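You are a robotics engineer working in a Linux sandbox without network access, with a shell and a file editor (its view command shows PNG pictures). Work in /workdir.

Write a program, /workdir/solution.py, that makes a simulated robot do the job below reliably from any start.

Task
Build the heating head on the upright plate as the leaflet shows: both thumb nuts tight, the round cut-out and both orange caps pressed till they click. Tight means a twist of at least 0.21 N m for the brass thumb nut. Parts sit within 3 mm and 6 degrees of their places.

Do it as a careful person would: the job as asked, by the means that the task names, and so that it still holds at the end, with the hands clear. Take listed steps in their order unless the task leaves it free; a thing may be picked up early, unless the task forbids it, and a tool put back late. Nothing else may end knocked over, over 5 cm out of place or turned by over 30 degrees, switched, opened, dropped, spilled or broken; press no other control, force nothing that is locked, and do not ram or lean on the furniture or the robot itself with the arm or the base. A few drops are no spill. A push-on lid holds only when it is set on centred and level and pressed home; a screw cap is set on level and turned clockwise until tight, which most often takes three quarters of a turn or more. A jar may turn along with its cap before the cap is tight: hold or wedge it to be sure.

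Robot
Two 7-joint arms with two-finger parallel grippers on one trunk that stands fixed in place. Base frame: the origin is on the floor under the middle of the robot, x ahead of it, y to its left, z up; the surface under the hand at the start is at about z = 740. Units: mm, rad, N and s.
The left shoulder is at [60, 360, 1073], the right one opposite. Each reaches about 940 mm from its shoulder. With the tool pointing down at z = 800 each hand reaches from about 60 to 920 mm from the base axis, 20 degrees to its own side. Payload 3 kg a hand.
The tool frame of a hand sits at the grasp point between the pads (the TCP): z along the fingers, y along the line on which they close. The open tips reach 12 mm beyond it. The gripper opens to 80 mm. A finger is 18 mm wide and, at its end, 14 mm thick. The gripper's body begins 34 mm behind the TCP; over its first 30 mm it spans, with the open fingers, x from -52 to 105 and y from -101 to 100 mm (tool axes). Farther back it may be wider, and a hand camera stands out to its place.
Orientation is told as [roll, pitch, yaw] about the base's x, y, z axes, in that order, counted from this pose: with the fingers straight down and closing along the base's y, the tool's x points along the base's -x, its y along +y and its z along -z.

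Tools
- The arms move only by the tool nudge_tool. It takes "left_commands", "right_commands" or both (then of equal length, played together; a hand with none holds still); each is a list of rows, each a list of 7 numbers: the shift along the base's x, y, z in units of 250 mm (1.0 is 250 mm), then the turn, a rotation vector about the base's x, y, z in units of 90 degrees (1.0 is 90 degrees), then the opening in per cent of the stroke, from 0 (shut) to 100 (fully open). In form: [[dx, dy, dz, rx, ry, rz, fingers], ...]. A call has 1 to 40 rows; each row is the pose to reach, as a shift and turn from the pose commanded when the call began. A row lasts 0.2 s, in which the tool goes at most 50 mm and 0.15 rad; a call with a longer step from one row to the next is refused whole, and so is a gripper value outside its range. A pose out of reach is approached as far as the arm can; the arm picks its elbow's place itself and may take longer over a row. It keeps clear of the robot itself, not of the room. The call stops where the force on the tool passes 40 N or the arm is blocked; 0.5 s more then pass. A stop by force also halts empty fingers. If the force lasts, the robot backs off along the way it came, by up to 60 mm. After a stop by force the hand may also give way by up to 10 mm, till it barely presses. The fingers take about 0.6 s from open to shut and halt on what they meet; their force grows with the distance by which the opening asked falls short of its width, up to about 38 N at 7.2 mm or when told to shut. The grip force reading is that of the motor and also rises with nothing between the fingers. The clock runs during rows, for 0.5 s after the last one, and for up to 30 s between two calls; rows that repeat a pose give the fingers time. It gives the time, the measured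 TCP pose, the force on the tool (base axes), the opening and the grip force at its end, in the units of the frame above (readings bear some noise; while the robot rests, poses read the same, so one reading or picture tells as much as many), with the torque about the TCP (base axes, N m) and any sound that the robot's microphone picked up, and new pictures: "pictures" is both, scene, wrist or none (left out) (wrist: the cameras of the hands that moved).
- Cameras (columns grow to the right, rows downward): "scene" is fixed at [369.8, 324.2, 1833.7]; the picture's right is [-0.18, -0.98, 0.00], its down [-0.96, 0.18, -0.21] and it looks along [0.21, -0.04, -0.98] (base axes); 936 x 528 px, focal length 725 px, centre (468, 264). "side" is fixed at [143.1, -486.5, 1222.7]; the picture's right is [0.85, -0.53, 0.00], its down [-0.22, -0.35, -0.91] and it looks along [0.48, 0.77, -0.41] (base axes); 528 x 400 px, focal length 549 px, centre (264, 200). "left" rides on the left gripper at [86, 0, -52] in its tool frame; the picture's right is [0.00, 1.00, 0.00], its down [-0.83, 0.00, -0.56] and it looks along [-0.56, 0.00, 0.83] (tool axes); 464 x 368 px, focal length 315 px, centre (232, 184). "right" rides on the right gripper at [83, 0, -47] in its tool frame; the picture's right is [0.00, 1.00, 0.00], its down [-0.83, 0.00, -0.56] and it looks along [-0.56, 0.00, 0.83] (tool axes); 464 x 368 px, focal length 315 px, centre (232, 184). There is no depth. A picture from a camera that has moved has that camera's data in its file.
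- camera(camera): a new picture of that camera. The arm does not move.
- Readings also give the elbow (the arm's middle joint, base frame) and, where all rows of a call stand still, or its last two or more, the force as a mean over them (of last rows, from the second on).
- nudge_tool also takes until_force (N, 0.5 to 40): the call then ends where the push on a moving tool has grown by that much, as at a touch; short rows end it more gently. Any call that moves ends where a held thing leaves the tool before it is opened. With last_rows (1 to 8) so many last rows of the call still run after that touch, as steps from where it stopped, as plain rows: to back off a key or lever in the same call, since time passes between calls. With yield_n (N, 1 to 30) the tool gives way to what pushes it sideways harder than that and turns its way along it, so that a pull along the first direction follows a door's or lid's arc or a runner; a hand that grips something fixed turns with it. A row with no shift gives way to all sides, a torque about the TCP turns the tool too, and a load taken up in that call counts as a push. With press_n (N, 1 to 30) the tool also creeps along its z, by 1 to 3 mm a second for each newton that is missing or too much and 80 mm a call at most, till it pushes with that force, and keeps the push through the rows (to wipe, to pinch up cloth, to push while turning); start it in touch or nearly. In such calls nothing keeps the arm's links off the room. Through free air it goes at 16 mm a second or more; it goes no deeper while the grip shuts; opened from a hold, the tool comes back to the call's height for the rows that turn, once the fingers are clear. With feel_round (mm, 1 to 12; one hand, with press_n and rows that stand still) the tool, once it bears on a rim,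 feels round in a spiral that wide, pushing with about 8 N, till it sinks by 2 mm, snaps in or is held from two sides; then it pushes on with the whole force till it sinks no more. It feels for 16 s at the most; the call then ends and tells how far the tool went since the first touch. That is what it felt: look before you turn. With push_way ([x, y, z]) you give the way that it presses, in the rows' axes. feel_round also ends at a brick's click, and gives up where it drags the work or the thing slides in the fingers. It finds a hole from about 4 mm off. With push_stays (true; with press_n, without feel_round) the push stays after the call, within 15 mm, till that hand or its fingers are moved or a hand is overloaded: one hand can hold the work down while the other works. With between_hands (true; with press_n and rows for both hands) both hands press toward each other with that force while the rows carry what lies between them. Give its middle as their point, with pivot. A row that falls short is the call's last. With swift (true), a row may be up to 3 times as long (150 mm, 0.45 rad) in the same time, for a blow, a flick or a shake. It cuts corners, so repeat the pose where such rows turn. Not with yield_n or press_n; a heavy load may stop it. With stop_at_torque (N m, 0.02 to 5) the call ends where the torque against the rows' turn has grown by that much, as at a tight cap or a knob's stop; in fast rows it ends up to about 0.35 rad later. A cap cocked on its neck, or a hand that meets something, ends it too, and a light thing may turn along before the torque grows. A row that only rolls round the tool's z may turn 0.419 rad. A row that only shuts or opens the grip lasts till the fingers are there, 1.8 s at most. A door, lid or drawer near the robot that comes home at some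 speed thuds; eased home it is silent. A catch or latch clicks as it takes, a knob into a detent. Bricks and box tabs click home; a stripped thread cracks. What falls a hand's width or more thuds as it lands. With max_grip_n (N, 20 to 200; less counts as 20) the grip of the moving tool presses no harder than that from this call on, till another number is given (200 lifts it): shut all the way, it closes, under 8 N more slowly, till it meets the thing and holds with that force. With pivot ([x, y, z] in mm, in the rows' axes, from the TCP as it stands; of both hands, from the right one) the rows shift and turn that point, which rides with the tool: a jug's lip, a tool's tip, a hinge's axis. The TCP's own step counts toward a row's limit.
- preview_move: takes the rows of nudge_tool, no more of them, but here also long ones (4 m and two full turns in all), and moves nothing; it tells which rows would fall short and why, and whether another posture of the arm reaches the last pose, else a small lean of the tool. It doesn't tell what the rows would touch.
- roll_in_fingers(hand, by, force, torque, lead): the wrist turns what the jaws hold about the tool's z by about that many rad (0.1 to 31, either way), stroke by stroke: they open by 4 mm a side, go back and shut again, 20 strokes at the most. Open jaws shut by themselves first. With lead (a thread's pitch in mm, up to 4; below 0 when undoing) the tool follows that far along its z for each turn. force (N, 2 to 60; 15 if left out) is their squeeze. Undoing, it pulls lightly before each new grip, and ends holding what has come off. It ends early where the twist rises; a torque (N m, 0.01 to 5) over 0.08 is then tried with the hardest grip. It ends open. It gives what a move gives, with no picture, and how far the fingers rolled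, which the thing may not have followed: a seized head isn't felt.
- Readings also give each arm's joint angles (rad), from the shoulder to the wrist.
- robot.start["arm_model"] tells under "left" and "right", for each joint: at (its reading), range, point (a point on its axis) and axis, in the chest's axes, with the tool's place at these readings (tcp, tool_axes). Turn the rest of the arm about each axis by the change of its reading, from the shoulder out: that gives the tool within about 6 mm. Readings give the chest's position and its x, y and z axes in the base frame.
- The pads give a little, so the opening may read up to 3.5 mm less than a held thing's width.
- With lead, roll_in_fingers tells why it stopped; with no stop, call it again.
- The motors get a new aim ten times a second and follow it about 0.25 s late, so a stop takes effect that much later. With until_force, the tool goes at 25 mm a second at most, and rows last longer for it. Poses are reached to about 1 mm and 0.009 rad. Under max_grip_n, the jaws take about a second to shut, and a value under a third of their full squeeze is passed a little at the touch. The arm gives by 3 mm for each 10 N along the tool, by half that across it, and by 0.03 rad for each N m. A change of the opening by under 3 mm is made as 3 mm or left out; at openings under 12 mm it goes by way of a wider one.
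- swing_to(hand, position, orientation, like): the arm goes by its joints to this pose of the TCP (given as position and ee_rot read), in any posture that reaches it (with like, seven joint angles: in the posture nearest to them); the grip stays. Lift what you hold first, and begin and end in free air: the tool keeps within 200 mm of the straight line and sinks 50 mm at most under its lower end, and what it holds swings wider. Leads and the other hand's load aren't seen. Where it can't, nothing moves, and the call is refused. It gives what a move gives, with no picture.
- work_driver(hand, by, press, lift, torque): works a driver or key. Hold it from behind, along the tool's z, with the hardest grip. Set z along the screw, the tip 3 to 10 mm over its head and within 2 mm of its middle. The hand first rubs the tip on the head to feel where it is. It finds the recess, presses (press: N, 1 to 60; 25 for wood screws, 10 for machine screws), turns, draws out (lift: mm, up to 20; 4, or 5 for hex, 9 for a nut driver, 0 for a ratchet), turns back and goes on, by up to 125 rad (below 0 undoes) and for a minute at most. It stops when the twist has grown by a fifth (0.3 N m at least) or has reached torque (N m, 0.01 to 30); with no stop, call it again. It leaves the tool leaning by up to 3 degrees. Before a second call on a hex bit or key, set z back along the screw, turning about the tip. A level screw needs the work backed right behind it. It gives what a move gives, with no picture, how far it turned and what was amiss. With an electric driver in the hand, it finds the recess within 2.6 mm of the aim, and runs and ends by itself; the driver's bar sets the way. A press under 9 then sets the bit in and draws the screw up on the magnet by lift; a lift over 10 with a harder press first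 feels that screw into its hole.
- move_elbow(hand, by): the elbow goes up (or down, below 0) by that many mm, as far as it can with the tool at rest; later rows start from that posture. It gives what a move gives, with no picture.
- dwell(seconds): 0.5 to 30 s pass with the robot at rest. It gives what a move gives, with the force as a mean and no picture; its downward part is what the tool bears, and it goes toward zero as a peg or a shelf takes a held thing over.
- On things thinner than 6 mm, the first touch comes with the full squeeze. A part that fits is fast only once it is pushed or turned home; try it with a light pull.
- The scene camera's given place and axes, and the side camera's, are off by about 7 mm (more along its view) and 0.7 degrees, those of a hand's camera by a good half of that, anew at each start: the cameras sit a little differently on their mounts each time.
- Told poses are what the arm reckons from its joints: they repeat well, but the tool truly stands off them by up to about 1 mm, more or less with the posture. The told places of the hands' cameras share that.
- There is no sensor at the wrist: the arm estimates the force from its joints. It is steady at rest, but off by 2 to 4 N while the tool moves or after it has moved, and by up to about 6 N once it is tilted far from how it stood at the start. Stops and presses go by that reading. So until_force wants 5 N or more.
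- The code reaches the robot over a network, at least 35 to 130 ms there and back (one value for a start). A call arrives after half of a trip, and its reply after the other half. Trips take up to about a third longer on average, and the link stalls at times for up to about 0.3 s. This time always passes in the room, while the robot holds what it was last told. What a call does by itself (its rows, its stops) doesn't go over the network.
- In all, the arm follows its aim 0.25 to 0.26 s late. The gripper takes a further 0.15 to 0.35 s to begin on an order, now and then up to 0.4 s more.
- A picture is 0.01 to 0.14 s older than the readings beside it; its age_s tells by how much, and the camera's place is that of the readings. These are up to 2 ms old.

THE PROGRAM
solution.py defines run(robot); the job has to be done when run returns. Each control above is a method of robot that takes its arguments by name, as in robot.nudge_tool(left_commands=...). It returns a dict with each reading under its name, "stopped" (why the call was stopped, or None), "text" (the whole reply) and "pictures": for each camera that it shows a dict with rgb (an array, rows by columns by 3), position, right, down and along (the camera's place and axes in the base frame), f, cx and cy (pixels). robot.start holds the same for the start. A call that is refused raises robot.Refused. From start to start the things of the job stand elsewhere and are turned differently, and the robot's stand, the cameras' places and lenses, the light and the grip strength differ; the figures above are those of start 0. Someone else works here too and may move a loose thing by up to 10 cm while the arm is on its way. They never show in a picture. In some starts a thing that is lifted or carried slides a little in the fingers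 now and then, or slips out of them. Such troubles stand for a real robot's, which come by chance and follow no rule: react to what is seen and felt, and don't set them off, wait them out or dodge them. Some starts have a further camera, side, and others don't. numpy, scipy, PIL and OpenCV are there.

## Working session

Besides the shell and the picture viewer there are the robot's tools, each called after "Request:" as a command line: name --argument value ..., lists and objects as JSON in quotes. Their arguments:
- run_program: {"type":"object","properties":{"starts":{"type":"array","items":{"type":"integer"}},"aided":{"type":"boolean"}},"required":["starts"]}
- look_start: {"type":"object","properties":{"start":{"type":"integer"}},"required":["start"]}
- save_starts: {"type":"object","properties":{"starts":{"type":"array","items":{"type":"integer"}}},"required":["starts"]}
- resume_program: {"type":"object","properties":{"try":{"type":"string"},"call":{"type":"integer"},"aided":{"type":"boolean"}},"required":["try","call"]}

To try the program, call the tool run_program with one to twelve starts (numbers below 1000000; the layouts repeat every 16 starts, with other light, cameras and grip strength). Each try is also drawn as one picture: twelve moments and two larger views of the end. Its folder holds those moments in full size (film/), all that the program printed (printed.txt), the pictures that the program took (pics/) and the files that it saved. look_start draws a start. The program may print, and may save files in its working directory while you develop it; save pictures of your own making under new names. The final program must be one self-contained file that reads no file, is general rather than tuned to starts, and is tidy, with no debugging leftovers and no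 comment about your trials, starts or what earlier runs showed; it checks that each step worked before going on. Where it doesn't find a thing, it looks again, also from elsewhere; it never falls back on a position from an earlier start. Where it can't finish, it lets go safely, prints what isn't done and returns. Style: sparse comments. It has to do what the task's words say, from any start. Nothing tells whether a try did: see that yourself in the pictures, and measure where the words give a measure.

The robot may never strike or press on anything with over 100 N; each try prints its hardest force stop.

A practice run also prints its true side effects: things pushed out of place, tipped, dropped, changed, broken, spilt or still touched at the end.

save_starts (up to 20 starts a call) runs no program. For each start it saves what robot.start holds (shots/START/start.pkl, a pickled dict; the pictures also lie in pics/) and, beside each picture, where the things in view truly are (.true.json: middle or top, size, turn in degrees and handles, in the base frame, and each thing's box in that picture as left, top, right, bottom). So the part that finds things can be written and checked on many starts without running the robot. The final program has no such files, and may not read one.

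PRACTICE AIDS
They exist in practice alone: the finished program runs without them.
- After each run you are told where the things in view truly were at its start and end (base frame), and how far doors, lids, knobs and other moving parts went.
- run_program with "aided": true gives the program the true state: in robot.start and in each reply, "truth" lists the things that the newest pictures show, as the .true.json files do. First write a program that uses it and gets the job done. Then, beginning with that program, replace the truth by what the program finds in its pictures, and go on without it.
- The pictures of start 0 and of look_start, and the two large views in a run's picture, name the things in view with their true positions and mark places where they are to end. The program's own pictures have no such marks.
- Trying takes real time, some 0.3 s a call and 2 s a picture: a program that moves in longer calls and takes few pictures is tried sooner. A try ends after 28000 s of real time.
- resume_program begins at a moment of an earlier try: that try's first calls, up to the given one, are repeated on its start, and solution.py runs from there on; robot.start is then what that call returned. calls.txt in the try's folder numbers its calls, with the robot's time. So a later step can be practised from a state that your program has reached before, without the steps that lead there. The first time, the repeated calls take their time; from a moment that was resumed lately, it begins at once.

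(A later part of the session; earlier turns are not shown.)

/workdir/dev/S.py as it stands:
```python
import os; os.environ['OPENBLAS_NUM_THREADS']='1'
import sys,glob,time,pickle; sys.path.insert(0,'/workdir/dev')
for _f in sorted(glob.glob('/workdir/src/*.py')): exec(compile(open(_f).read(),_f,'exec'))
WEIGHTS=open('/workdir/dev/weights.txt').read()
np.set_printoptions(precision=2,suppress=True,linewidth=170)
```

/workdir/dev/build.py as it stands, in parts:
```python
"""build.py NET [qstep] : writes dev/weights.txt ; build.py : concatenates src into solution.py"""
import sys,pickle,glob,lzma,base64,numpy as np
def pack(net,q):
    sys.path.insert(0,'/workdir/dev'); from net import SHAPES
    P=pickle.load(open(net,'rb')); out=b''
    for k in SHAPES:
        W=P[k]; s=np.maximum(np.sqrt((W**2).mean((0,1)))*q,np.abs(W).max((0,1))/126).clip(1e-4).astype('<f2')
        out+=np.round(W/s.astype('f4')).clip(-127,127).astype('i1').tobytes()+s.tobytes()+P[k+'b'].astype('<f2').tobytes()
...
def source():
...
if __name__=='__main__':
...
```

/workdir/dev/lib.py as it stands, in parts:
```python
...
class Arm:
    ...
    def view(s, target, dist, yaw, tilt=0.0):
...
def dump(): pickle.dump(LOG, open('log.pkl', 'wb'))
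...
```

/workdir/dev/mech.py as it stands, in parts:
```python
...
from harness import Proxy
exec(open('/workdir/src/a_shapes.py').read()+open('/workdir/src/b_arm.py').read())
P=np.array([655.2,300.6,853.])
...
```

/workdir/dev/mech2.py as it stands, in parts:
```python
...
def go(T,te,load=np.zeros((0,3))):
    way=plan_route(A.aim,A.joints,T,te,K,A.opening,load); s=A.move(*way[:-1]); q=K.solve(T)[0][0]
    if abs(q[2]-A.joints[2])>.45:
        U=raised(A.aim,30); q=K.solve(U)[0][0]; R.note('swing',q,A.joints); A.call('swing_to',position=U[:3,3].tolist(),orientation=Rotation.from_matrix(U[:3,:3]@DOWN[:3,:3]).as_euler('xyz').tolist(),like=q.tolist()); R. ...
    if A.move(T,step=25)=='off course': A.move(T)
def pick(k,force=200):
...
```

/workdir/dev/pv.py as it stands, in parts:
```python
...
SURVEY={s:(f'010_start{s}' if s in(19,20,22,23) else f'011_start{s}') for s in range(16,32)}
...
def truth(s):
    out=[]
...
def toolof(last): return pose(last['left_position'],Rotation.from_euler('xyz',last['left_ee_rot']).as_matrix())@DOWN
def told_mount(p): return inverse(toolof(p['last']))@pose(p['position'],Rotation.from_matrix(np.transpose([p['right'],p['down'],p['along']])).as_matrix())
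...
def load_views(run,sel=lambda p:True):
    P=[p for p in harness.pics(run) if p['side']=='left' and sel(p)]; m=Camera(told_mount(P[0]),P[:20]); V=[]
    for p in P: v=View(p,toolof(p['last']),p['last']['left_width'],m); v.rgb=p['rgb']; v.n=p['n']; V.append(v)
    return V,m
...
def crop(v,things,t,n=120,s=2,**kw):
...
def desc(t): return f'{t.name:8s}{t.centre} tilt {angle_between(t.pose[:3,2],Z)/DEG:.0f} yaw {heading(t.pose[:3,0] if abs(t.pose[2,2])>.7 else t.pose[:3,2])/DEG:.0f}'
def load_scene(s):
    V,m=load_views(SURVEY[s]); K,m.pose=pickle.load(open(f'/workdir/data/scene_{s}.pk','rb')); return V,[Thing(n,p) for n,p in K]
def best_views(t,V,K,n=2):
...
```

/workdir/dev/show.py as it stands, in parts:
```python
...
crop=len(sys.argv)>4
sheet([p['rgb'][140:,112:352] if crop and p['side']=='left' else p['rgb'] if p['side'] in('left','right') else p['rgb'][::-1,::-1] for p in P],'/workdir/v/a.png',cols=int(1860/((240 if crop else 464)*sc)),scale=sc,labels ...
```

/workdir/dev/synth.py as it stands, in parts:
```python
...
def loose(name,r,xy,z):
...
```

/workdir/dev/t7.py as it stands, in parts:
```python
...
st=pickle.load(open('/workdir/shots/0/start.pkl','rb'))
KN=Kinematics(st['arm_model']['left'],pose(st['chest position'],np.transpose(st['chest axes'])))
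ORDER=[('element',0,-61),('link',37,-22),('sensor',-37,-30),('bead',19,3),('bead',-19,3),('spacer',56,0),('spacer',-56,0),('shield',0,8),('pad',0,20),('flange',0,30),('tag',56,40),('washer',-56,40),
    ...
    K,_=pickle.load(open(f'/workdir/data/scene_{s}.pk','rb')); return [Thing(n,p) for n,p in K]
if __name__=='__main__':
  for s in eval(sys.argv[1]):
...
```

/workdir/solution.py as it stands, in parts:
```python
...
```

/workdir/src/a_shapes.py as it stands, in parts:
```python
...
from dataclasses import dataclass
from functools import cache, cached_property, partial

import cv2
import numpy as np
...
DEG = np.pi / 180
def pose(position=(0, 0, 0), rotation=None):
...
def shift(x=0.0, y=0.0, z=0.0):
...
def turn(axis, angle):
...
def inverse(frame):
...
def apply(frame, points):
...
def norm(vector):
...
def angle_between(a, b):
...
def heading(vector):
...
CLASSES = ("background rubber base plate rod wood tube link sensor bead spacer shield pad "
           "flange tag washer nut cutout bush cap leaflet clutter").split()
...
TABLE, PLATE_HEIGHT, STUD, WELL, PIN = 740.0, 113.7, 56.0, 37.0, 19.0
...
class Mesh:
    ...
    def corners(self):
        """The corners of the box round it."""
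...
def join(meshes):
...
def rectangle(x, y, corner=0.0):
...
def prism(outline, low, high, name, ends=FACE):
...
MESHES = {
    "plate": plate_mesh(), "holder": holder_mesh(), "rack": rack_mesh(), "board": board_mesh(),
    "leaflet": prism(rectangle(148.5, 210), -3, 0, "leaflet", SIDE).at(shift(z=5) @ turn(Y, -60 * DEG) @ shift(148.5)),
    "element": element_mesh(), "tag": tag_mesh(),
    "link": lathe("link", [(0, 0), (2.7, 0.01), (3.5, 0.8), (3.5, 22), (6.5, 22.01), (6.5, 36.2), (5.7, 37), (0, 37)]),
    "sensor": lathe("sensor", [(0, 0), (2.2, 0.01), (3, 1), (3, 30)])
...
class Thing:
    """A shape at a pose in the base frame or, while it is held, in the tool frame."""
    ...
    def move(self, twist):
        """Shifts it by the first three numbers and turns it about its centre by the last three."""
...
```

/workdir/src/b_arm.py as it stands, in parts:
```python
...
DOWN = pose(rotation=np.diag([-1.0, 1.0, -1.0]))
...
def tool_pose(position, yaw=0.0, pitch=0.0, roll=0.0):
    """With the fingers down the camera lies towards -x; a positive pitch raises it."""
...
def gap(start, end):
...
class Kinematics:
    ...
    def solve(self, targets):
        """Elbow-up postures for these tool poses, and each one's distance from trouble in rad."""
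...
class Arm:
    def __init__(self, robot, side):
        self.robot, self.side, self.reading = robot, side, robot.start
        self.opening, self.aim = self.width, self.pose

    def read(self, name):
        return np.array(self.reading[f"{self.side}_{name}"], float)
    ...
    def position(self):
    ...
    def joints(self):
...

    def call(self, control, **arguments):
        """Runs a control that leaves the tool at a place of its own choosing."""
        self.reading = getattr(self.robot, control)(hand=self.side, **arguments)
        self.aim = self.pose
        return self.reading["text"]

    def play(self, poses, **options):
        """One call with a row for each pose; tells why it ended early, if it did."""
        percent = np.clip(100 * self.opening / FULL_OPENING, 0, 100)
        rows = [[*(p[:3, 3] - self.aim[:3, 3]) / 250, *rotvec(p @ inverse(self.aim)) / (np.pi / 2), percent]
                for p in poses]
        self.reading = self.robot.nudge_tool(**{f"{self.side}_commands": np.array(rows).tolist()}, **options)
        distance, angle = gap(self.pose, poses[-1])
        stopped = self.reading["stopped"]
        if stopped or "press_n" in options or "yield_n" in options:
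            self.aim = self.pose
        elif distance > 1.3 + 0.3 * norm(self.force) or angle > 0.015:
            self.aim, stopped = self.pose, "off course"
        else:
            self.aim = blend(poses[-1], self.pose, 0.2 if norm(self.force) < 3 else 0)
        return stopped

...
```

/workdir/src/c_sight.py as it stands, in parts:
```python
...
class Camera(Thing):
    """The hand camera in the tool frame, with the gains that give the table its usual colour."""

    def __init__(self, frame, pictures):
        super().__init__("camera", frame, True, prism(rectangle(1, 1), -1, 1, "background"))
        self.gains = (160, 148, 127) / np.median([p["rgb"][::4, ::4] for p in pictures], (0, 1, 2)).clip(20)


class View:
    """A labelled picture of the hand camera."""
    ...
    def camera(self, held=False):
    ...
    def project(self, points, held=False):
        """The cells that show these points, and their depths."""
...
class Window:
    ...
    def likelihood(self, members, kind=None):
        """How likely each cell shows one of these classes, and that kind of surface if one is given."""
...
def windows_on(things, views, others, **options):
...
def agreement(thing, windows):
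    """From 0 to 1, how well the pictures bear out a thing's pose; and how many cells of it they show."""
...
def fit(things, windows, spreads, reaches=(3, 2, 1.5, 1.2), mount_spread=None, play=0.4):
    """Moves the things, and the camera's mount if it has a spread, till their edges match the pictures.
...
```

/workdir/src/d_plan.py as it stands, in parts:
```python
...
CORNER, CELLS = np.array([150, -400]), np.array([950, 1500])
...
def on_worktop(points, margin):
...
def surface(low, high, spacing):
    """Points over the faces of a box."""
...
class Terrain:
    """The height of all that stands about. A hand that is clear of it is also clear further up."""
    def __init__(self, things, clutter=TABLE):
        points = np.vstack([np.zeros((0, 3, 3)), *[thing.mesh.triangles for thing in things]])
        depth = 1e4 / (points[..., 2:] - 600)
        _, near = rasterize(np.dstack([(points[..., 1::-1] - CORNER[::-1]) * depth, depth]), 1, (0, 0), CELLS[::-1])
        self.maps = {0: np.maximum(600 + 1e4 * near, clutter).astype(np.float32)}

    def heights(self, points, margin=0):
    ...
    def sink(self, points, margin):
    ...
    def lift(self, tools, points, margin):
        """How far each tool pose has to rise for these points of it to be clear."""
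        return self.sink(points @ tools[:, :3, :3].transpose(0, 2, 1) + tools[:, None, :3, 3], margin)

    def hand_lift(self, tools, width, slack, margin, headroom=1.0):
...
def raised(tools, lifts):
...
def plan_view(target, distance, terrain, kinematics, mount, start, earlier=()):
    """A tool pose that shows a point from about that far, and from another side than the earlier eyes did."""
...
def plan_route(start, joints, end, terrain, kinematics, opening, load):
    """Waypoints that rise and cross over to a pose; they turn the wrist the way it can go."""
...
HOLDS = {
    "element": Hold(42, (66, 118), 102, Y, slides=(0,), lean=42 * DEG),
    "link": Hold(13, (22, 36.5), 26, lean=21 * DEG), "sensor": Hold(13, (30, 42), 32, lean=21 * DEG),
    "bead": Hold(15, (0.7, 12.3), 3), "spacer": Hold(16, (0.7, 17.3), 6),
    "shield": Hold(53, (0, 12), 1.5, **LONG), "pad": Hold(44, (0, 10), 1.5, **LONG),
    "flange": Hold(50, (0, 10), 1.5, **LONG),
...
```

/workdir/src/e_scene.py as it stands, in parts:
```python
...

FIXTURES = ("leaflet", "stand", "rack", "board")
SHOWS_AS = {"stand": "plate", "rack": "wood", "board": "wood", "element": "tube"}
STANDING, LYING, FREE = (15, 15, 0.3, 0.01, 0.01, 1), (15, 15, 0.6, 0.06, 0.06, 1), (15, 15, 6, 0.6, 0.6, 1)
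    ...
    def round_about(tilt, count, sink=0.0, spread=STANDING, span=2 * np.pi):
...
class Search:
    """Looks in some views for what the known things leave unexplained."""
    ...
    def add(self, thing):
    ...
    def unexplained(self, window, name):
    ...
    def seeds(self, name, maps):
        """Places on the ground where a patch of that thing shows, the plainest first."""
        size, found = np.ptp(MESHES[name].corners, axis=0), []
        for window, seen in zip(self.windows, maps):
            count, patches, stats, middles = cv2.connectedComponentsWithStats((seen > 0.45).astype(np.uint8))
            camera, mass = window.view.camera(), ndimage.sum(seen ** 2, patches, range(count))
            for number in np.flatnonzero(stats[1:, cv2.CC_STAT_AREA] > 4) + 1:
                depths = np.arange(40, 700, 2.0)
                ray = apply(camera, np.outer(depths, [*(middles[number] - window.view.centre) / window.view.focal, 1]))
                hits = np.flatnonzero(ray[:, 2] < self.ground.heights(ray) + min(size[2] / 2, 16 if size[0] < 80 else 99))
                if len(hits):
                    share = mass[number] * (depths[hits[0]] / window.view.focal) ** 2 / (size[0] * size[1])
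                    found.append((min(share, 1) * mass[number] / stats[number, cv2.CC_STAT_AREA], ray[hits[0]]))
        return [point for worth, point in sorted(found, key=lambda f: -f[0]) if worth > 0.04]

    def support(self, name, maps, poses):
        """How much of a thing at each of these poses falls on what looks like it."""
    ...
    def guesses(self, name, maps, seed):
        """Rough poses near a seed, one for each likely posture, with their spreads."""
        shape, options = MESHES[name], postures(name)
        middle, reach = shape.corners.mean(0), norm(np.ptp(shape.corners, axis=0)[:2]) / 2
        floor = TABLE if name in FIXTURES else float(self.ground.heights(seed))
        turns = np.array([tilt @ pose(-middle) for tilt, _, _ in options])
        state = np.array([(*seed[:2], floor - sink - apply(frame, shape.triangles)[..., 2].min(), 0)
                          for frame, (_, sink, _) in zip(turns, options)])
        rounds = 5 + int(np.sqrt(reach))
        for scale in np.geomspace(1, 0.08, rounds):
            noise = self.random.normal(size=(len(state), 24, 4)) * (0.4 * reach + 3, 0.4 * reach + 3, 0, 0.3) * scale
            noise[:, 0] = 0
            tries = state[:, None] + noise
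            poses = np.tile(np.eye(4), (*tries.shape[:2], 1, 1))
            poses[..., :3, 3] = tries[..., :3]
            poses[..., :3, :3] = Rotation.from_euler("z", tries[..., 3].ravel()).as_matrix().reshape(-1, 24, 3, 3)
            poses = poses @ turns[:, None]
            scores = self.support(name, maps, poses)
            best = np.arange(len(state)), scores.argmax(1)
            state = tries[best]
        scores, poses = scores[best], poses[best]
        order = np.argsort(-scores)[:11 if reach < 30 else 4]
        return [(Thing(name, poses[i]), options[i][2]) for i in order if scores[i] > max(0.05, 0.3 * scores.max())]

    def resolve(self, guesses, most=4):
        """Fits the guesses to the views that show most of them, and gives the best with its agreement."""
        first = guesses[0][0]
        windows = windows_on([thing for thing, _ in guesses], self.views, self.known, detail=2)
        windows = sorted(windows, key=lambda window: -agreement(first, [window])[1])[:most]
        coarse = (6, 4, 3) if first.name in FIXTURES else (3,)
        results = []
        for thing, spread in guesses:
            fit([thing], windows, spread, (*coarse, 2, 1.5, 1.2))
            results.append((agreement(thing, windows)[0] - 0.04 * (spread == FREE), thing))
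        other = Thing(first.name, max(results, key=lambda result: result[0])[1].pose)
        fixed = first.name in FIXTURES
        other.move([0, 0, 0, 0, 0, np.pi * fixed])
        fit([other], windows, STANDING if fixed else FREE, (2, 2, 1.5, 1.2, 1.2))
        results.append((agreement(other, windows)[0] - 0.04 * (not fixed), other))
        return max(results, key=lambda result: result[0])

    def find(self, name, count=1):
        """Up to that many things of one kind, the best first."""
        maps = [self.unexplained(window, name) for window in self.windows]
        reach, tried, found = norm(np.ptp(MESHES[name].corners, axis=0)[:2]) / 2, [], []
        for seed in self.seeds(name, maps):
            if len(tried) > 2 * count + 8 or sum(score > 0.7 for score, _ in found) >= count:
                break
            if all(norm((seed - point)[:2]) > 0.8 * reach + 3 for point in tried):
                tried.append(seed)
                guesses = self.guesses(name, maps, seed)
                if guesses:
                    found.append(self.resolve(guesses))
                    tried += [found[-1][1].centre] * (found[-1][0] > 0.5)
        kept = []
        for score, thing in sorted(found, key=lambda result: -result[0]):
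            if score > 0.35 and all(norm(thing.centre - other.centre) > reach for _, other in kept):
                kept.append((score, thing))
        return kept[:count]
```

```bash
cd /workdir; python3 - <<'EOF'
import re
def sub(f,a,b):
    s=open(f).read(); assert s.count(a)==1,(f,a,s.count(a)); open(f,'w').write(s.replace(a,b))
sub('src/d_plan.py','''        return self.sink(points @ tools[:, :3, :3].transpose(0, 2, 1) + tools[:, None, :3, 3], margin)
''','''        return np.concatenate([self.sink(points @ some[:, :3, :3].transpose(0, 2, 1) + some[:, None, :3, 3], margin)
                               for some in np.array_split(tools, 1 + len(tools) // 80)])
''')
sub('src/b_arm.py','''        self.opening, self.aim = self.width, self.pose

''','''        self.opening, self.aim, self.sounds = self.width, self.pose, ""

''')
sub('src/b_arm.py','''        distance, angle = gap(self.pose, poses[-1])
''','''        self.sounds += str(self.reading.get("heard", ""))
        distance, angle = gap(self.pose, poses[-1])
''')
sub('src/b_arm.py','''    def call(self, control, **arguments):
        """Runs a control that leaves the tool at a place of its own choosing."""
        self.reading = getattr(self.robot, control)(hand=self.side, **arguments)
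        self.aim = self.pose
        return self.reading["text"]
''','''    def swing(self, tool, joints):
        """Goes by the joints to a pose, in the posture nearest to these angles."""
        angles = Rotation.from_matrix(tool[:3, :3] @ DOWN[:3, :3]).as_euler("xyz")
        self.reading = self.robot.swing_to(hand=self.side, position=tool[:3, 3].tolist(),
                                           orientation=angles.tolist(), like=joints.tolist())
        self.aim = self.pose
''')
sub('src/c_sight.py','''    def __init__(self, frame, pictures):
        super().__init__("camera", frame, True, prism(rectangle(1, 1), -1, 1, "background"))
        self.gains''','''    def __init__(self, picture, tool):
        axes = Rotation.from_matrix(np.transpose([picture[axis] for axis in ("right", "down", "along")]))
        super().__init__("camera", inverse(tool) @ pose(picture["position"], axes.as_matrix()), True,
                         prism(rectangle(1, 1), -1, 1, "background"))
        self.gains = np.ones(3)

    def balance(self, pictures):
        self.gains''')
sub('dev/pv.py',"m=Camera(told_mount(P[0]),P[:20]); V=[]","m=Camera(P[0],toolof(P[0]['last'])); m.balance(P[:20]); V=[]")
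s=open('src/e_scene.py').read()
i=s.index('    def resolve(self')
s=s[:i]+'''    def resolve(self, guesses, most=4):
        """Fits the guesses to the views that show most of them, and gives the one that agrees best."""
        first = guesses[0][0]
        windows = windows_on([thing for thing, _ in guesses], self.views, self.known, detail=2)
        windows = sorted(windows, key=lambda window: -agreement(first, [window])[1])[:most]
        coarse = (6, 4, 3) if first.name in FIXTURES else (3,)
        for thing, spread in guesses:
            fit([thing], windows, spread, (*coarse, 2, 1.5, 1.2))
            thing.score = agreement(thing, windows)[0] - 0.04 * (spread == FREE)
        best = max((thing for thing, _ in guesses), key=SCORE)
        other = Thing(first.name, best.pose)
        if first.name in FIXTURES:
            other.move([0, 0, 0, 0, 0, np.pi])
            fit([other], windows * (first.name == "leaflet"), STANDING, (6, 4, 3, 2, 1.5))
        else:
            fit([other], windows, FREE, (2, 2, 1.5, 1.2, 1.2))
        other.score = agreement(other, windows)[0] - 0.04 * (first.name not in FIXTURES)
        return max(best, other, key=SCORE)

    def find(self, name, count=1):
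        """Up to that many things of one kind, the best first."""
        maps, tried, found = [self.unexplained(window, name) for window in self.windows], [], []
        for seed in self.seeds(name, maps):
            if len(tried) > 2 * count + 8 or sum(thing.score > 0.7 for thing in distinct(found)) >= count:
                break
            if all(norm((seed - point)[:2]) > 0.8 * MESHES[name].radius + 3 for point in tried):
                tried.append(seed)
                guesses = self.guesses(name, maps, seed)
                if guesses:
                    found.append(self.resolve(guesses))
                    tried += [found[-1].centre] * (found[-1].score > 0.5)
        return distinct(thing for thing in found if thing.score > 0.35 and on_worktop(thing.centre, -120))[:count]

    def find_parts(self):
        """All parts that show. The large ones come first, since small ones may lie on them."""
        parts = []
        for names in (LARGE, [name for name in HOLDS if name not in LARGE]):
            for part in distinct(thing for name in names for thing in self.find(name, 1 + (name not in LARGE))):
                self.add(part)
                parts.append(part)
        return parts

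    def clutter(self):
        """The heights of whatever else stands about, carved out of the views' unexplained patches."""
        places = np.moveaxis(np.indices(CELLS // 5), 0, -1) * 5.0 + CORNER + 2
        strange = [cv2.dilate(window.likelihood(np.arange(len(CLASSES)) > 1), np.ones((2, 2))) for window in self.windows]
        heights, solid = np.full(CELLS // 5, TABLE, np.float32), np.ones(CELLS // 5, bool)
        for level in TABLE + np.cumsum(np.geomspace(3, 35, 22)):
            points = np.column_stack([places[solid], np.full(solid.sum(), level)])
            odd, bare = np.zeros((2, len(points)))
            for window, seen in zip(self.windows, strange):
                cells, depths = window.view.project(points)
                inside = ((cells > 0) & (cells < window.cells - 1)).all(-1) & (depths > 20)
                column, row = (cells * inside[:, None] + 0.5).astype(int).T
                drawn = ndimage.maximum_filter(window.backdrop[2], 3)[row, column]
                odd += inside & (drawn == 0) & (seen[row, column] > 0.5)
                bare += inside & (drawn * depths < 1) & (seen[row, column] < 0.3)
            solid[solid] = (odd >= 2) & (odd > 3 * bare)
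            heights[solid] = level + 3
        return heights


def distinct(things):
    """The best one of each group of things that claim the same room."""
    kept = []
    for thing in sorted(things, key=SCORE, reverse=True):
        if not any(coincide(thing, other) for other in kept):
            kept.append(thing)
    return kept


def coincide(a, b):
    """Whether the middle of one thing lies in the box of the other."""
    return any((np.abs(apply(inverse(one.pose), other.centre) - one.shape.corners.mean(0))
                < np.ptp(one.shape.corners, axis=0) / 2 + 2).all() for one, other in ((a, b), (b, a)))
'''
s=s.replace('''FIXTURES = ("leaflet", "stand", "rack", "board")
''','''FIXTURES, LARGE = ("leaflet", "stand", "rack", "board"), ("shield", "pad", "flange", "element")
SCORE = attrgetter("score")
''')
s=s.replace("size, found = np.ptp(MESHES[name].corners, axis=0), []","size, found = np.ptp(MESHES[name].corners, axis=0), []")
s=s.replace("shape.corners.mean(0), norm(np.ptp(shape.corners, axis=0)[:2]) / 2","shape.corners.mean(0), shape.radius")
open('src/e_scene.py','w').write(s)
sub('src/a_shapes.py','from functools import cache, cached_property, partial\n','from functools import cache, cached_property, partial\nfrom operator import attrgetter\n')
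sub('src/d_plan.py','''        self.maps = {0: np.maximum(600 + 1e4 * near, clutter).astype(np.float32)}
''','''        clutter = np.broadcast_to(np.float32(clutter), CELLS // 5).repeat(5, 0).repeat(5, 1)
        self.maps = {0: np.maximum(np.float32(600 + 1e4 * near), clutter)}
''')
EOF
cat > dev/t3.py <<'EOF'
from pv import *
COUNTS={"shield":1,"pad":1,"flange":1,"element":1,"nut":2,"tag":1,"bush":2,"link":1,"sensor":1,"bead":2,"cap":2,"cutout":1,"spacer":2,"washer":1}
def level(t):
    t.pose=shift(*t.pose[:2,3],TABLE)@turn(Z,heading(t.pose[:3,0]))
def detect(s,save):
    T0=time.process_time(); V,m=load_views(SURVEY[s]); A=V; V=V[:20]; known=[]
    S=Search(V,known)
    for n in FIXTURES:
        for t in S.find(n): known.append(t); S.add(t)
    for i in range(2):
        for t in known: level(t)
        W=windows_on(known,V,[],detail=1); fit(known,W,(15,15,.1,.001,.001,1),(3,2,1.5,1.2),(3,3,3,.015,.015,.015))
    S=Search(V,known); t1=time.process_time()-T0
    known+=S.find_parts(); t2=time.process_time()-T0; H=S.clutter()
    tr=truth(s); out=[]
    for t in known:
        c=[x for x in tr if x['name']==t.name]; d=min([t.centre-x['centre'] for x in c],key=norm) if c else None
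        tilt=angle_between(t.pose[:3,2],Z)/DEG
        out.append(f'{t.name}:{t.score:.2f}'+(f'/t{tilt:.0f}' if tilt>4 else '')+(f'/y{heading(t.pose[:3,0])/DEG:.0f}' if t.name in FIXTURES else '' if d is not None and np.abs(d).max()<1.3 else f'!{np.round(d,1)}' if d is not None and norm(d)<20 else f'@{np.round(t.centre).astype(int)}'))
    miss=[n for n,c in COUNTS.items() if sum(t.name==n for t in known)<c]
    print(s,f'{t1:.0f}s {t2:.0f}s {time.process_time()-T0:.0f}s',' '.join(out),'MISSING' if miss else '',miss or '',flush=True)
    if save: pickle.dump(([(t.name,t.pose) for t in known],m.pose),open(f'/workdir/data/scene_{s}.pk','wb'))
    a=Terrain(known).maps[0]; b=Terrain([],H).maps[0]; g=lambda h:np.where(h>741,90+(h-740)*2,0).clip(0,255).astype('u1')
    return np.dstack([g(a),g(a),g(b)])[::-2,::-2]
if __name__=='__main__':
    ims=[detect(s,len(sys.argv)>2) for s in eval(sys.argv[1])]
    cv2.imwrite('/workdir/v/a.png',np.vstack([np.hstack((ims+[ims[0]*0])[i:i+2]) for i in range(0,min(len(ims),4),2)]))
EOF
cd dev; python3 t3.py "[16,24]"
```

```text
16 10s 24s 25s leaflet:0.51/y174 stand:0.60/y-0 rack:0.60/y-0 board:0.70/y0 flange:0.83 pad:0.78 nut:0.79@[434 221 747] cap:0.72/t88 bead:0.71 bush:0.69 bead:0.68 nut:0.67 bush:0.55 cap:0.55/t88@[660 461 747] link:0.53 tag:0.52/t71@[ 614 -289  751] tag:0.47 cutout:0.43/t93@[569 676 748] spacer:0.37/t17![ 0.   2.8 -1.9] MISSING ['shield', 'element', 'sensor', 'spacer', 'washer']
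24 8s 22s 22s leaflet:0.59/y5 stand:0.63/y0 rack:0.68/y-0 board:0.72/y0 flange:0.82![-0.   1.4  0.4] pad:0.72 nut:0.81@[742 226 747] nut:0.76 bead:0.73 cap:0.71/t89 washer:0.70 cap:0.70/t89@[770 749 747] bead:0.69 spacer:0.62 bush:0.60 bush:0.60 spacer:0.58 link:0.52/t180![2.2 4.6 0.5] tag:0.51![ 0.9  4.2 -6.9] cutout:0.48/t92@[838 680 748] MISSING ['shield', 'element', 'sensor']
```

View /workdir/v/a.png

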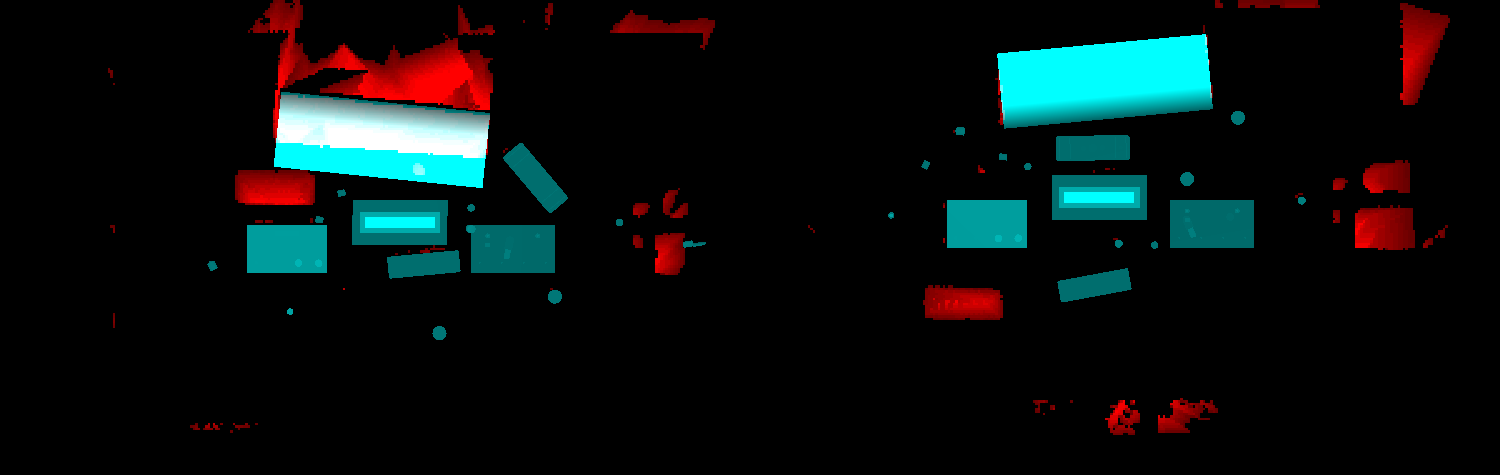

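```bash
cd /workdir; cat > dev/ed.py <<'EOF'
def sub(f,a,b):
    import glob
    f=glob.glob(f'/workdir/src/{f}*')[0] if len(f)==1 else f
    s=open(f).read(); assert s.count(a)==1,(f,a,s.count(a)); open(f,'w').write(s.replace(a,b))
EOF
cd dev; python3 - <<'EOF'
from ed import sub
sub('e','''            other.move([0, 0, 0, 0, 0, np.pi])
            fit([other], windows * (first.name == "leaflet"), STANDING, (6, 4, 3, 2, 1.5))
''','''            other.move([0, 0, 0, 0, 0, np.pi * (first.name != "leaflet")])
''')
sub('e','''    if name in FIXTURES:
        return round_about(level, 12)
''','''    if name == "leaflet":
        return round_about(turn(Z, -np.pi / 3), 5, span=2.6)
    if name in FIXTURES:
        return round_about(level, 12)
''')
EOF
cp n2.pkl /tmp/n2tmp.pkl; python3 build.py /tmp/n2tmp.pkl; python3 t3.py "[16,24]"
```

```text
111908 117390
16 5s 18s 18s leaflet:0.60/y-4 stand:0.67/y-0 rack:0.75/y0 board:0.73/y-0 shield:0.90 pad:0.85 flange:0.83 element:0.43@[237 300 770] bush:0.76 tag:0.74 bead:0.73 nut:0.73@[434 221 747] bush:0.73 cap:0.71/t88 bead:0.70 spacer:0.67 washer:0.63 sensor:0.61 link:0.59 cutout:0.57/t93@[569 674 748] cap:0.56@[661 462 748] tag:0.53/t73@[ 614 -282  757] spacer:0.47 nut:0.42/t54![ 1.5 -0.4  2.7]  
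24 4s 22s 22s leaflet:0.58/y5 stand:0.76/y0 rack:0.73/y0 board:0.75/y0 pad:0.86 flange:0.81 shield:0.79 spacer:0.78 bead:0.76 nut:0.75@[742 226 747] bead:0.75 washer:0.72 nut:0.72 tag:0.72/t21 bush:0.71 spacer:0.70 cap:0.69/t92@[770 749 746] cap:0.68/t90 bush:0.65 cutout:0.60/t94@[838 681 748] sensor:0.60 link:0.57 tag:0.42/t38@[ 666 -168  762] MISSING ['element']
```

```bash
cd /workdir/dev; cat > t9.py <<'EOF'
from pv import *
s=int(sys.argv[1]); n=sys.argv[2]
V,K=load_scene(s); V=V[:20]; F=[t for t in K if t.name in FIXTURES]; S=Search(V,F)
T=[t for t in K if t.name==n]
for t in T: print(desc(t),t.pose[:3,3])
maps=[S.unexplained(w,n) for w in S.windows]; sd=S.seeds(n,maps); print(len(sd)); print(np.array(sd[:12]).round())
for p in sd[:3]:
    g=S.guesses(n,maps,p); print([desc(t) for t,_ in g])
    if g: r=S.resolve(g); print('->',[(round(t.score,2)) for t,_ in g],desc(r),r.score)
t=T[0]; print('support true',S.support(n,maps,t.pose[None]),agreement(t,windows_on([t],V,F)))
B=best_views(t,V,K,5)
cv2.imwrite('/workdir/v/a.png',np.vstack([np.hstack([crop(v,K,t,260,3,seg=g) for v in B]) for g in(0,1)])[...,::-1])
EOF
python3 t9.py 24 element
```

```text
element [681.77 626.01 804.07] tilt 0 yaw -0 [681.77 626.11 744.04]
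9
[[ 681.  624.  789.]
 [1074.  591.  755.]
 [ 681.  619.  790.]
 [ 683.  622.  789.]
 [ 680.  623.  788.]
 [ 712.  425.  868.]
 [ 681.  624.  788.]
 [ 310.  131.  756.]
 [ 301.  370.  754.]]
['element [681.94 625.93 804.05] tilt 0 yaw -179', 'element [682.18 625.74 804.05] tilt 0 yaw -1', 'element [682.77 626.05 804.05] tilt 0 yaw 180']
-> [0.3, 0.3, 0.3] element [681.96 625.94 803.94] tilt 0 yaw 180 0.29574236361601325
['element [1114.24  599.2   743.95] tilt 90 yaw 80', 'element [1137.64  554.91  769.98] tilt 0 yaw 146', 'element [1105.32  536.32  743.95] tilt 90 yaw 43', 'element [1077.12  587.39  743.95] tilt 90 yaw 135', 'element [1071.26  569.27  743.95] tilt 90 yaw 112', 'element [1135.86  546.82  769.98] tilt 0 yaw 13', 'element [1078.15  592.4   743.95] tilt 90 yaw 132']
-> [0.24, 0.22, 0.11, 0.15, 0.16, 0.2, 0.15] element [1110.76  596.81  743.96] tilt 92 yaw 79 0.24201431743782473
['element [681.17 626.18 804.05] tilt 0 yaw -2', 'element [681.16 626.05 804.05] tilt 0 yaw -2', 'element [682.   625.8  804.05] tilt 0 yaw 180', 'element [682.07 626.01 804.05] tilt 0 yaw 2']
-> [0.29, 0.3, 0.3, 0.3] element [681.94 625.93 803.95] tilt 0 yaw -0 0.2955560570869282
support true [0.04] (0.30354493562855855, 811.0833740234375)
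```

View /workdir/v/a.png

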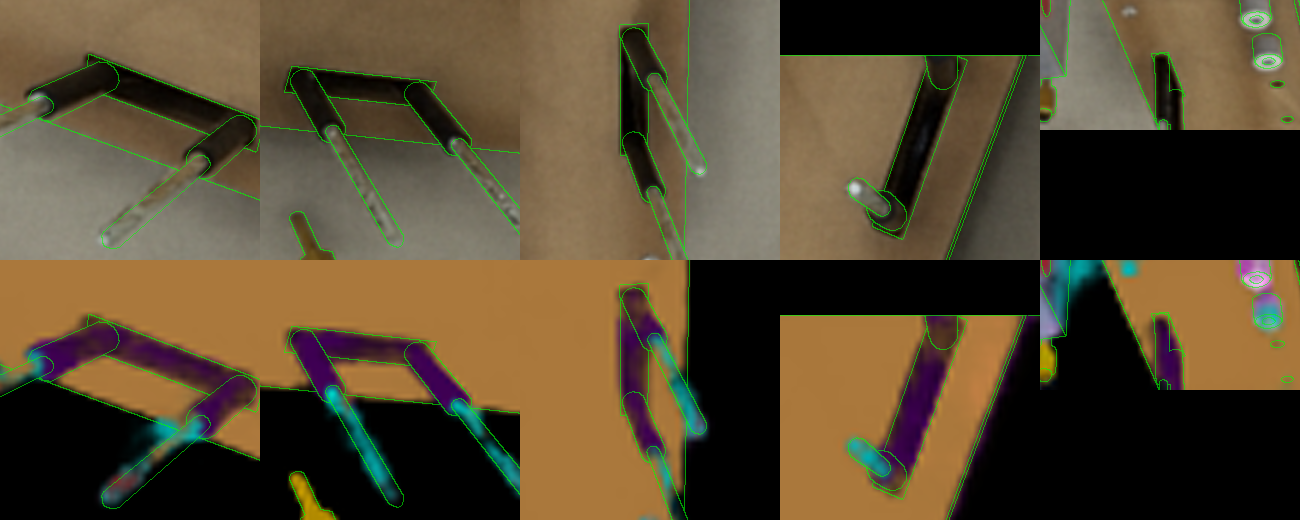

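```bash
cd /workdir/dev; python3 - <<'EOF'
from ed import sub
sub('c','''            taken = shrink(np.float32((owners < 0) & KIN[number][labels // 3]))
''','''            taken = shrink(np.float32((owners < 0) & (KIN[number][labels // 3] | (labels % 3 == MARK))))
''')
sub('e','''        return distinct(thing for thing in found if thing.score > 0.35 and on_worktop(thing.centre, -120))[:count]
''','''        margin = -150 if name == "leaflet" else -20
        return distinct(thing for thing in found if thing.score > 0.33 and on_worktop(thing.centre, margin))[:count]
''')
EOF
cat > ../src/f_bench.py <<'EOF'


# ---------------------------------------------------------------- the bench

UNSEEN, FAR, NEAR = 1002.0, 380.0, 125.0
PARKED, HOME = tool_pose((330, -420, 1100)), tool_pose((450, 360, 1080))
MOUNT_SPREAD, ON_TABLE = (3, 3, 3, 0.015, 0.015, 0.015), (15, 15, 0.1, 0.001, 0.001, 1)
RESTING, SURE = (1.5, 1.5, 0.7, 0.04, 0.04, 0.05), 0.5


class Setback(Exception):
    """A move or a look did not work out; the step is worth another try."""


def worktop_grid(columns, rows):
    """Points spread over the worktop, in the order of a winding path."""
    xs, ys = (np.linspace(low, high, 2 * count + 1)[1::2] for low, high, count in zip(*WORKTOP, (columns, rows)))
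    return [np.array([x, y, TABLE]) for i, x in enumerate(xs) for y in ys[::(-1) ** (i + 1)]]


class Bench:
    """The working arm, and what is known of the things on the table."""

    def __init__(self, robot):
        self.robot, self.arm = robot, Arm(robot, "left")
        chest = pose(robot.start["chest position"], np.transpose(robot.start["chest axes"]))
        self.kinematics = Kinematics(robot.start["arm_model"]["left"], chest)
        self.camera = Camera(self.picture(), self.arm.pose)
        self.fixtures, self.head, self.loose, self.held = [], [], [], None
        self.clutter, self.plate_rest, self.last_places = UNSEEN, None, {}

    @property
    def things(self):
        return self.fixtures + self.head + self.loose

    def named(self, name):
        return [thing for thing in self.things if thing.name == name]

    def terrain(self, *without):
        return Terrain([thing for thing in self.things if thing not in without], self.clutter)

    # ------------------------------------------------------------ moving

    def move(self, *waypoints, **options):
        """Tells why the move ended early, if it did. A part that leaves the hand is a setback."""
        stopped = self.arm.move(*waypoints, **options)
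        if self.held and self.arm.width < 0.4 * self.held.gripped:
            name, self.held = self.held.name, None
            self.last_places[name] = self.arm.position
            raise Setback(f"the {name} slipped out of the fingers")
        return stopped

    def route(self, goal, terrain):
        arm, load = self.arm, np.zeros((0, 3))
        if self.held:
            load = apply(self.held.pose, surface(*self.held.shape.corners[[0, -1]], 6))
        return plan_route(arm.aim, arm.joints, goal, terrain, self.kinematics, max(arm.opening, arm.width), load)

    def travel(self, goal, terrain=None):
        """Goes over everything to a pose in free air."""
        terrain = terrain or self.terrain()
        for attempt in range(3):
            if attempt or self.twisted():
                self.move(*self.route(HOME, terrain))
                self.arm.swing(self.arm.aim, self.kinematics.solve(self.arm.aim)[0][0])
            route = self.route(goal, terrain)
            landing = [raised(goal, 10)] * (route[-1][2, 3] > goal[2, 3] + 20)
            stopped = self.move(*route, *landing, goal, rest=1)
            if stopped == "off course" and gap(self.arm.pose, goal)[0] < 6:
                stopped = self.move(goal, rest=1)
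            if stopped != "off course":
                break
        if stopped:
            raise Setback(f"the arm was stopped on its way: {stopped}")

    def twisted(self):
        """Whether the elbow has drifted far from the posture that the plans count on."""
        joints, room = self.kinematics.solve(self.arm.aim)
        return room[0] > 0 and abs(self.arm.joints[2] - joints[0, 2]) > 0.55

    def lower(self, goal, step=2.5):
        """Goes gently to a pose or to the first touch, and tells how far short it stopped."""
        self.move(goal, step=step, until_force=6)
        return self.arm.position[2] - goal[2, 3]

    def withdraw(self):
        """Rises till the fingers are free to open and shut."""
        lift = self.terrain().hand_lift(self.arm.aim[None], 0, 40, 6, 8)[0]
        self.move(raised(self.arm.aim, 8), raised(self.arm.aim, max(lift, 45)), step=25, rest=1)

    # ------------------------------------------------------------ looking

    def picture(self):
        return self.robot.camera(camera="left")["pictures"]["left"]

    def look(self):
        return View(self.picture(), self.arm.pose, self.arm.width, self.camera)

    def go_to_see(self, target, distance, earlier=()):
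        terrain = self.terrain()
        tool = plan_view(target, distance, terrain, self.kinematics, self.camera.pose, self.arm.aim,
                         [view.camera()[:3, 3] for view in earlier])
        if tool is not None:
            self.travel(tool, terrain)
        return tool is not None

    def look_at(self, target, distance, count, earlier=()):
        """Views of a point from different sides."""
        views = []
        for _ in range(count):
            if self.go_to_see(target, distance, [*earlier, *views]):
                views.append(self.look())
        return views

    def survey(self):
        """Finds the fixtures, measures how the camera sits on the hand, and lists the loose parts."""
        self.fixtures, self.head, self.loose, self.clutter = [], [], [], UNSEEN
        shots = [(self.picture(), self.arm.pose, self.arm.width)
                 for target in worktop_grid(3, 5) if self.go_to_see(target, FAR)]
        self.camera.balance([picture for picture, _, _ in shots])
        views = [View(*shot, self.camera) for shot in shots]
        self.find_fixtures(views)
        if not self.named("stand"):
            raise Setback("the upright plate was not found")
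        self.clutter = Search(views, self.fixtures).clutter() + 30
        stand = self.named("stand")[0]
        close = self.look_at(stand.pose[:3, 3] + PLATE_HEIGHT * Z, 190, 5)
        views += close
        self.find_fixtures(views)
        stand = self.named("stand")[0]
        self.fixtures.remove(stand)
        self.fixtures.append(Thing("holder", stand.pose))
        self.head = [Thing("plate", stand.pose @ shift(z=PLATE_HEIGHT))]
        fit(self.head, windows_on(self.head, close, self.things), (2, 2, 0.5, 0.005, 0.02, 0.02))
        self.plate_rest = self.head[0].pose
        search = Search(views, self.things)
        self.loose = search.find_parts()
        self.clutter = search.clutter()

    def find_fixtures(self, views):
        search = Search(views, [])
        for name in FIXTURES:
            for thing in search.find(name):
                search.add(thing)
        self.fixtures = search.known
        for _ in range(2 * bool(self.fixtures)):
            for thing in self.fixtures:
                thing.pose = shift(*thing.pose[:2, 3], TABLE) @ turn(Z, heading(thing.pose[:3, 0]))
            fit(self.fixtures, windows_on(self.fixtures, views, [], detail=1), ON_TABLE, mount_spread=MOUNT_SPREAD)

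    def review(self, views, doubted=()):
        """Brings the list of loose parts into line with these views."""
        for part in list(self.loose):
            windows = windows_on([part], views, self.things, detail=2)
            score, area = agreement(part, windows)
            if part in doubted or area > 60 and score < 0.8 * min(part.score, 0.7):
                self.loose.remove(part)
                self.last_places[part.name] = part.centre
        search = Search(views, self.things)
        self.loose += search.find_parts()
        self.clutter = search.cleared(self.clutter)

    def comb(self, name):
        """Looks over the worktop for a part, beginning where it was last seen."""
        centre = self.last_places.get(name, self.head[0].centre)
        for grid, distance in ((worktop_grid(4, 7), 260), (worktop_grid(5, 10), 190)):
            views = []
            for target in sorted(grid, key=lambda point: norm((point - centre)[:2]) // 140):
                views = views[-2:] + self.look_at(target, distance, 1, views[-2:])
                self.review(views)
                yield

    def locate(self, name):
        """A loose part of that kind, measured from close by, and the views of it."""
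        comb, refuted = self.comb(name), []
        while len(refuted) < 12:
            candidates = [part for part in self.loose if part.name == name
                          and sum(norm(part.centre - place) < 12 for place in refuted) < 2]
            if not candidates:
                if next(comb, "done"):
                    break
                continue
            guess = max(candidates, key=lambda part: part.score - 0.05 * len(part.shunned))
            views = self.look_at(guess.centre, NEAR + 1.2 * guess.shape.radius, 2)
            self.review(views, [guess])
            for part in self.loose:
                if part.name == name and norm(part.centre - guess.centre) < 40 and part.score > SURE:
                    part.shunned = guess.shunned
                    return part, views
            refuted.append(guess.centre)
        raise Missing(f"the {name} was not found")
EOF
```

```text
(no output)
```

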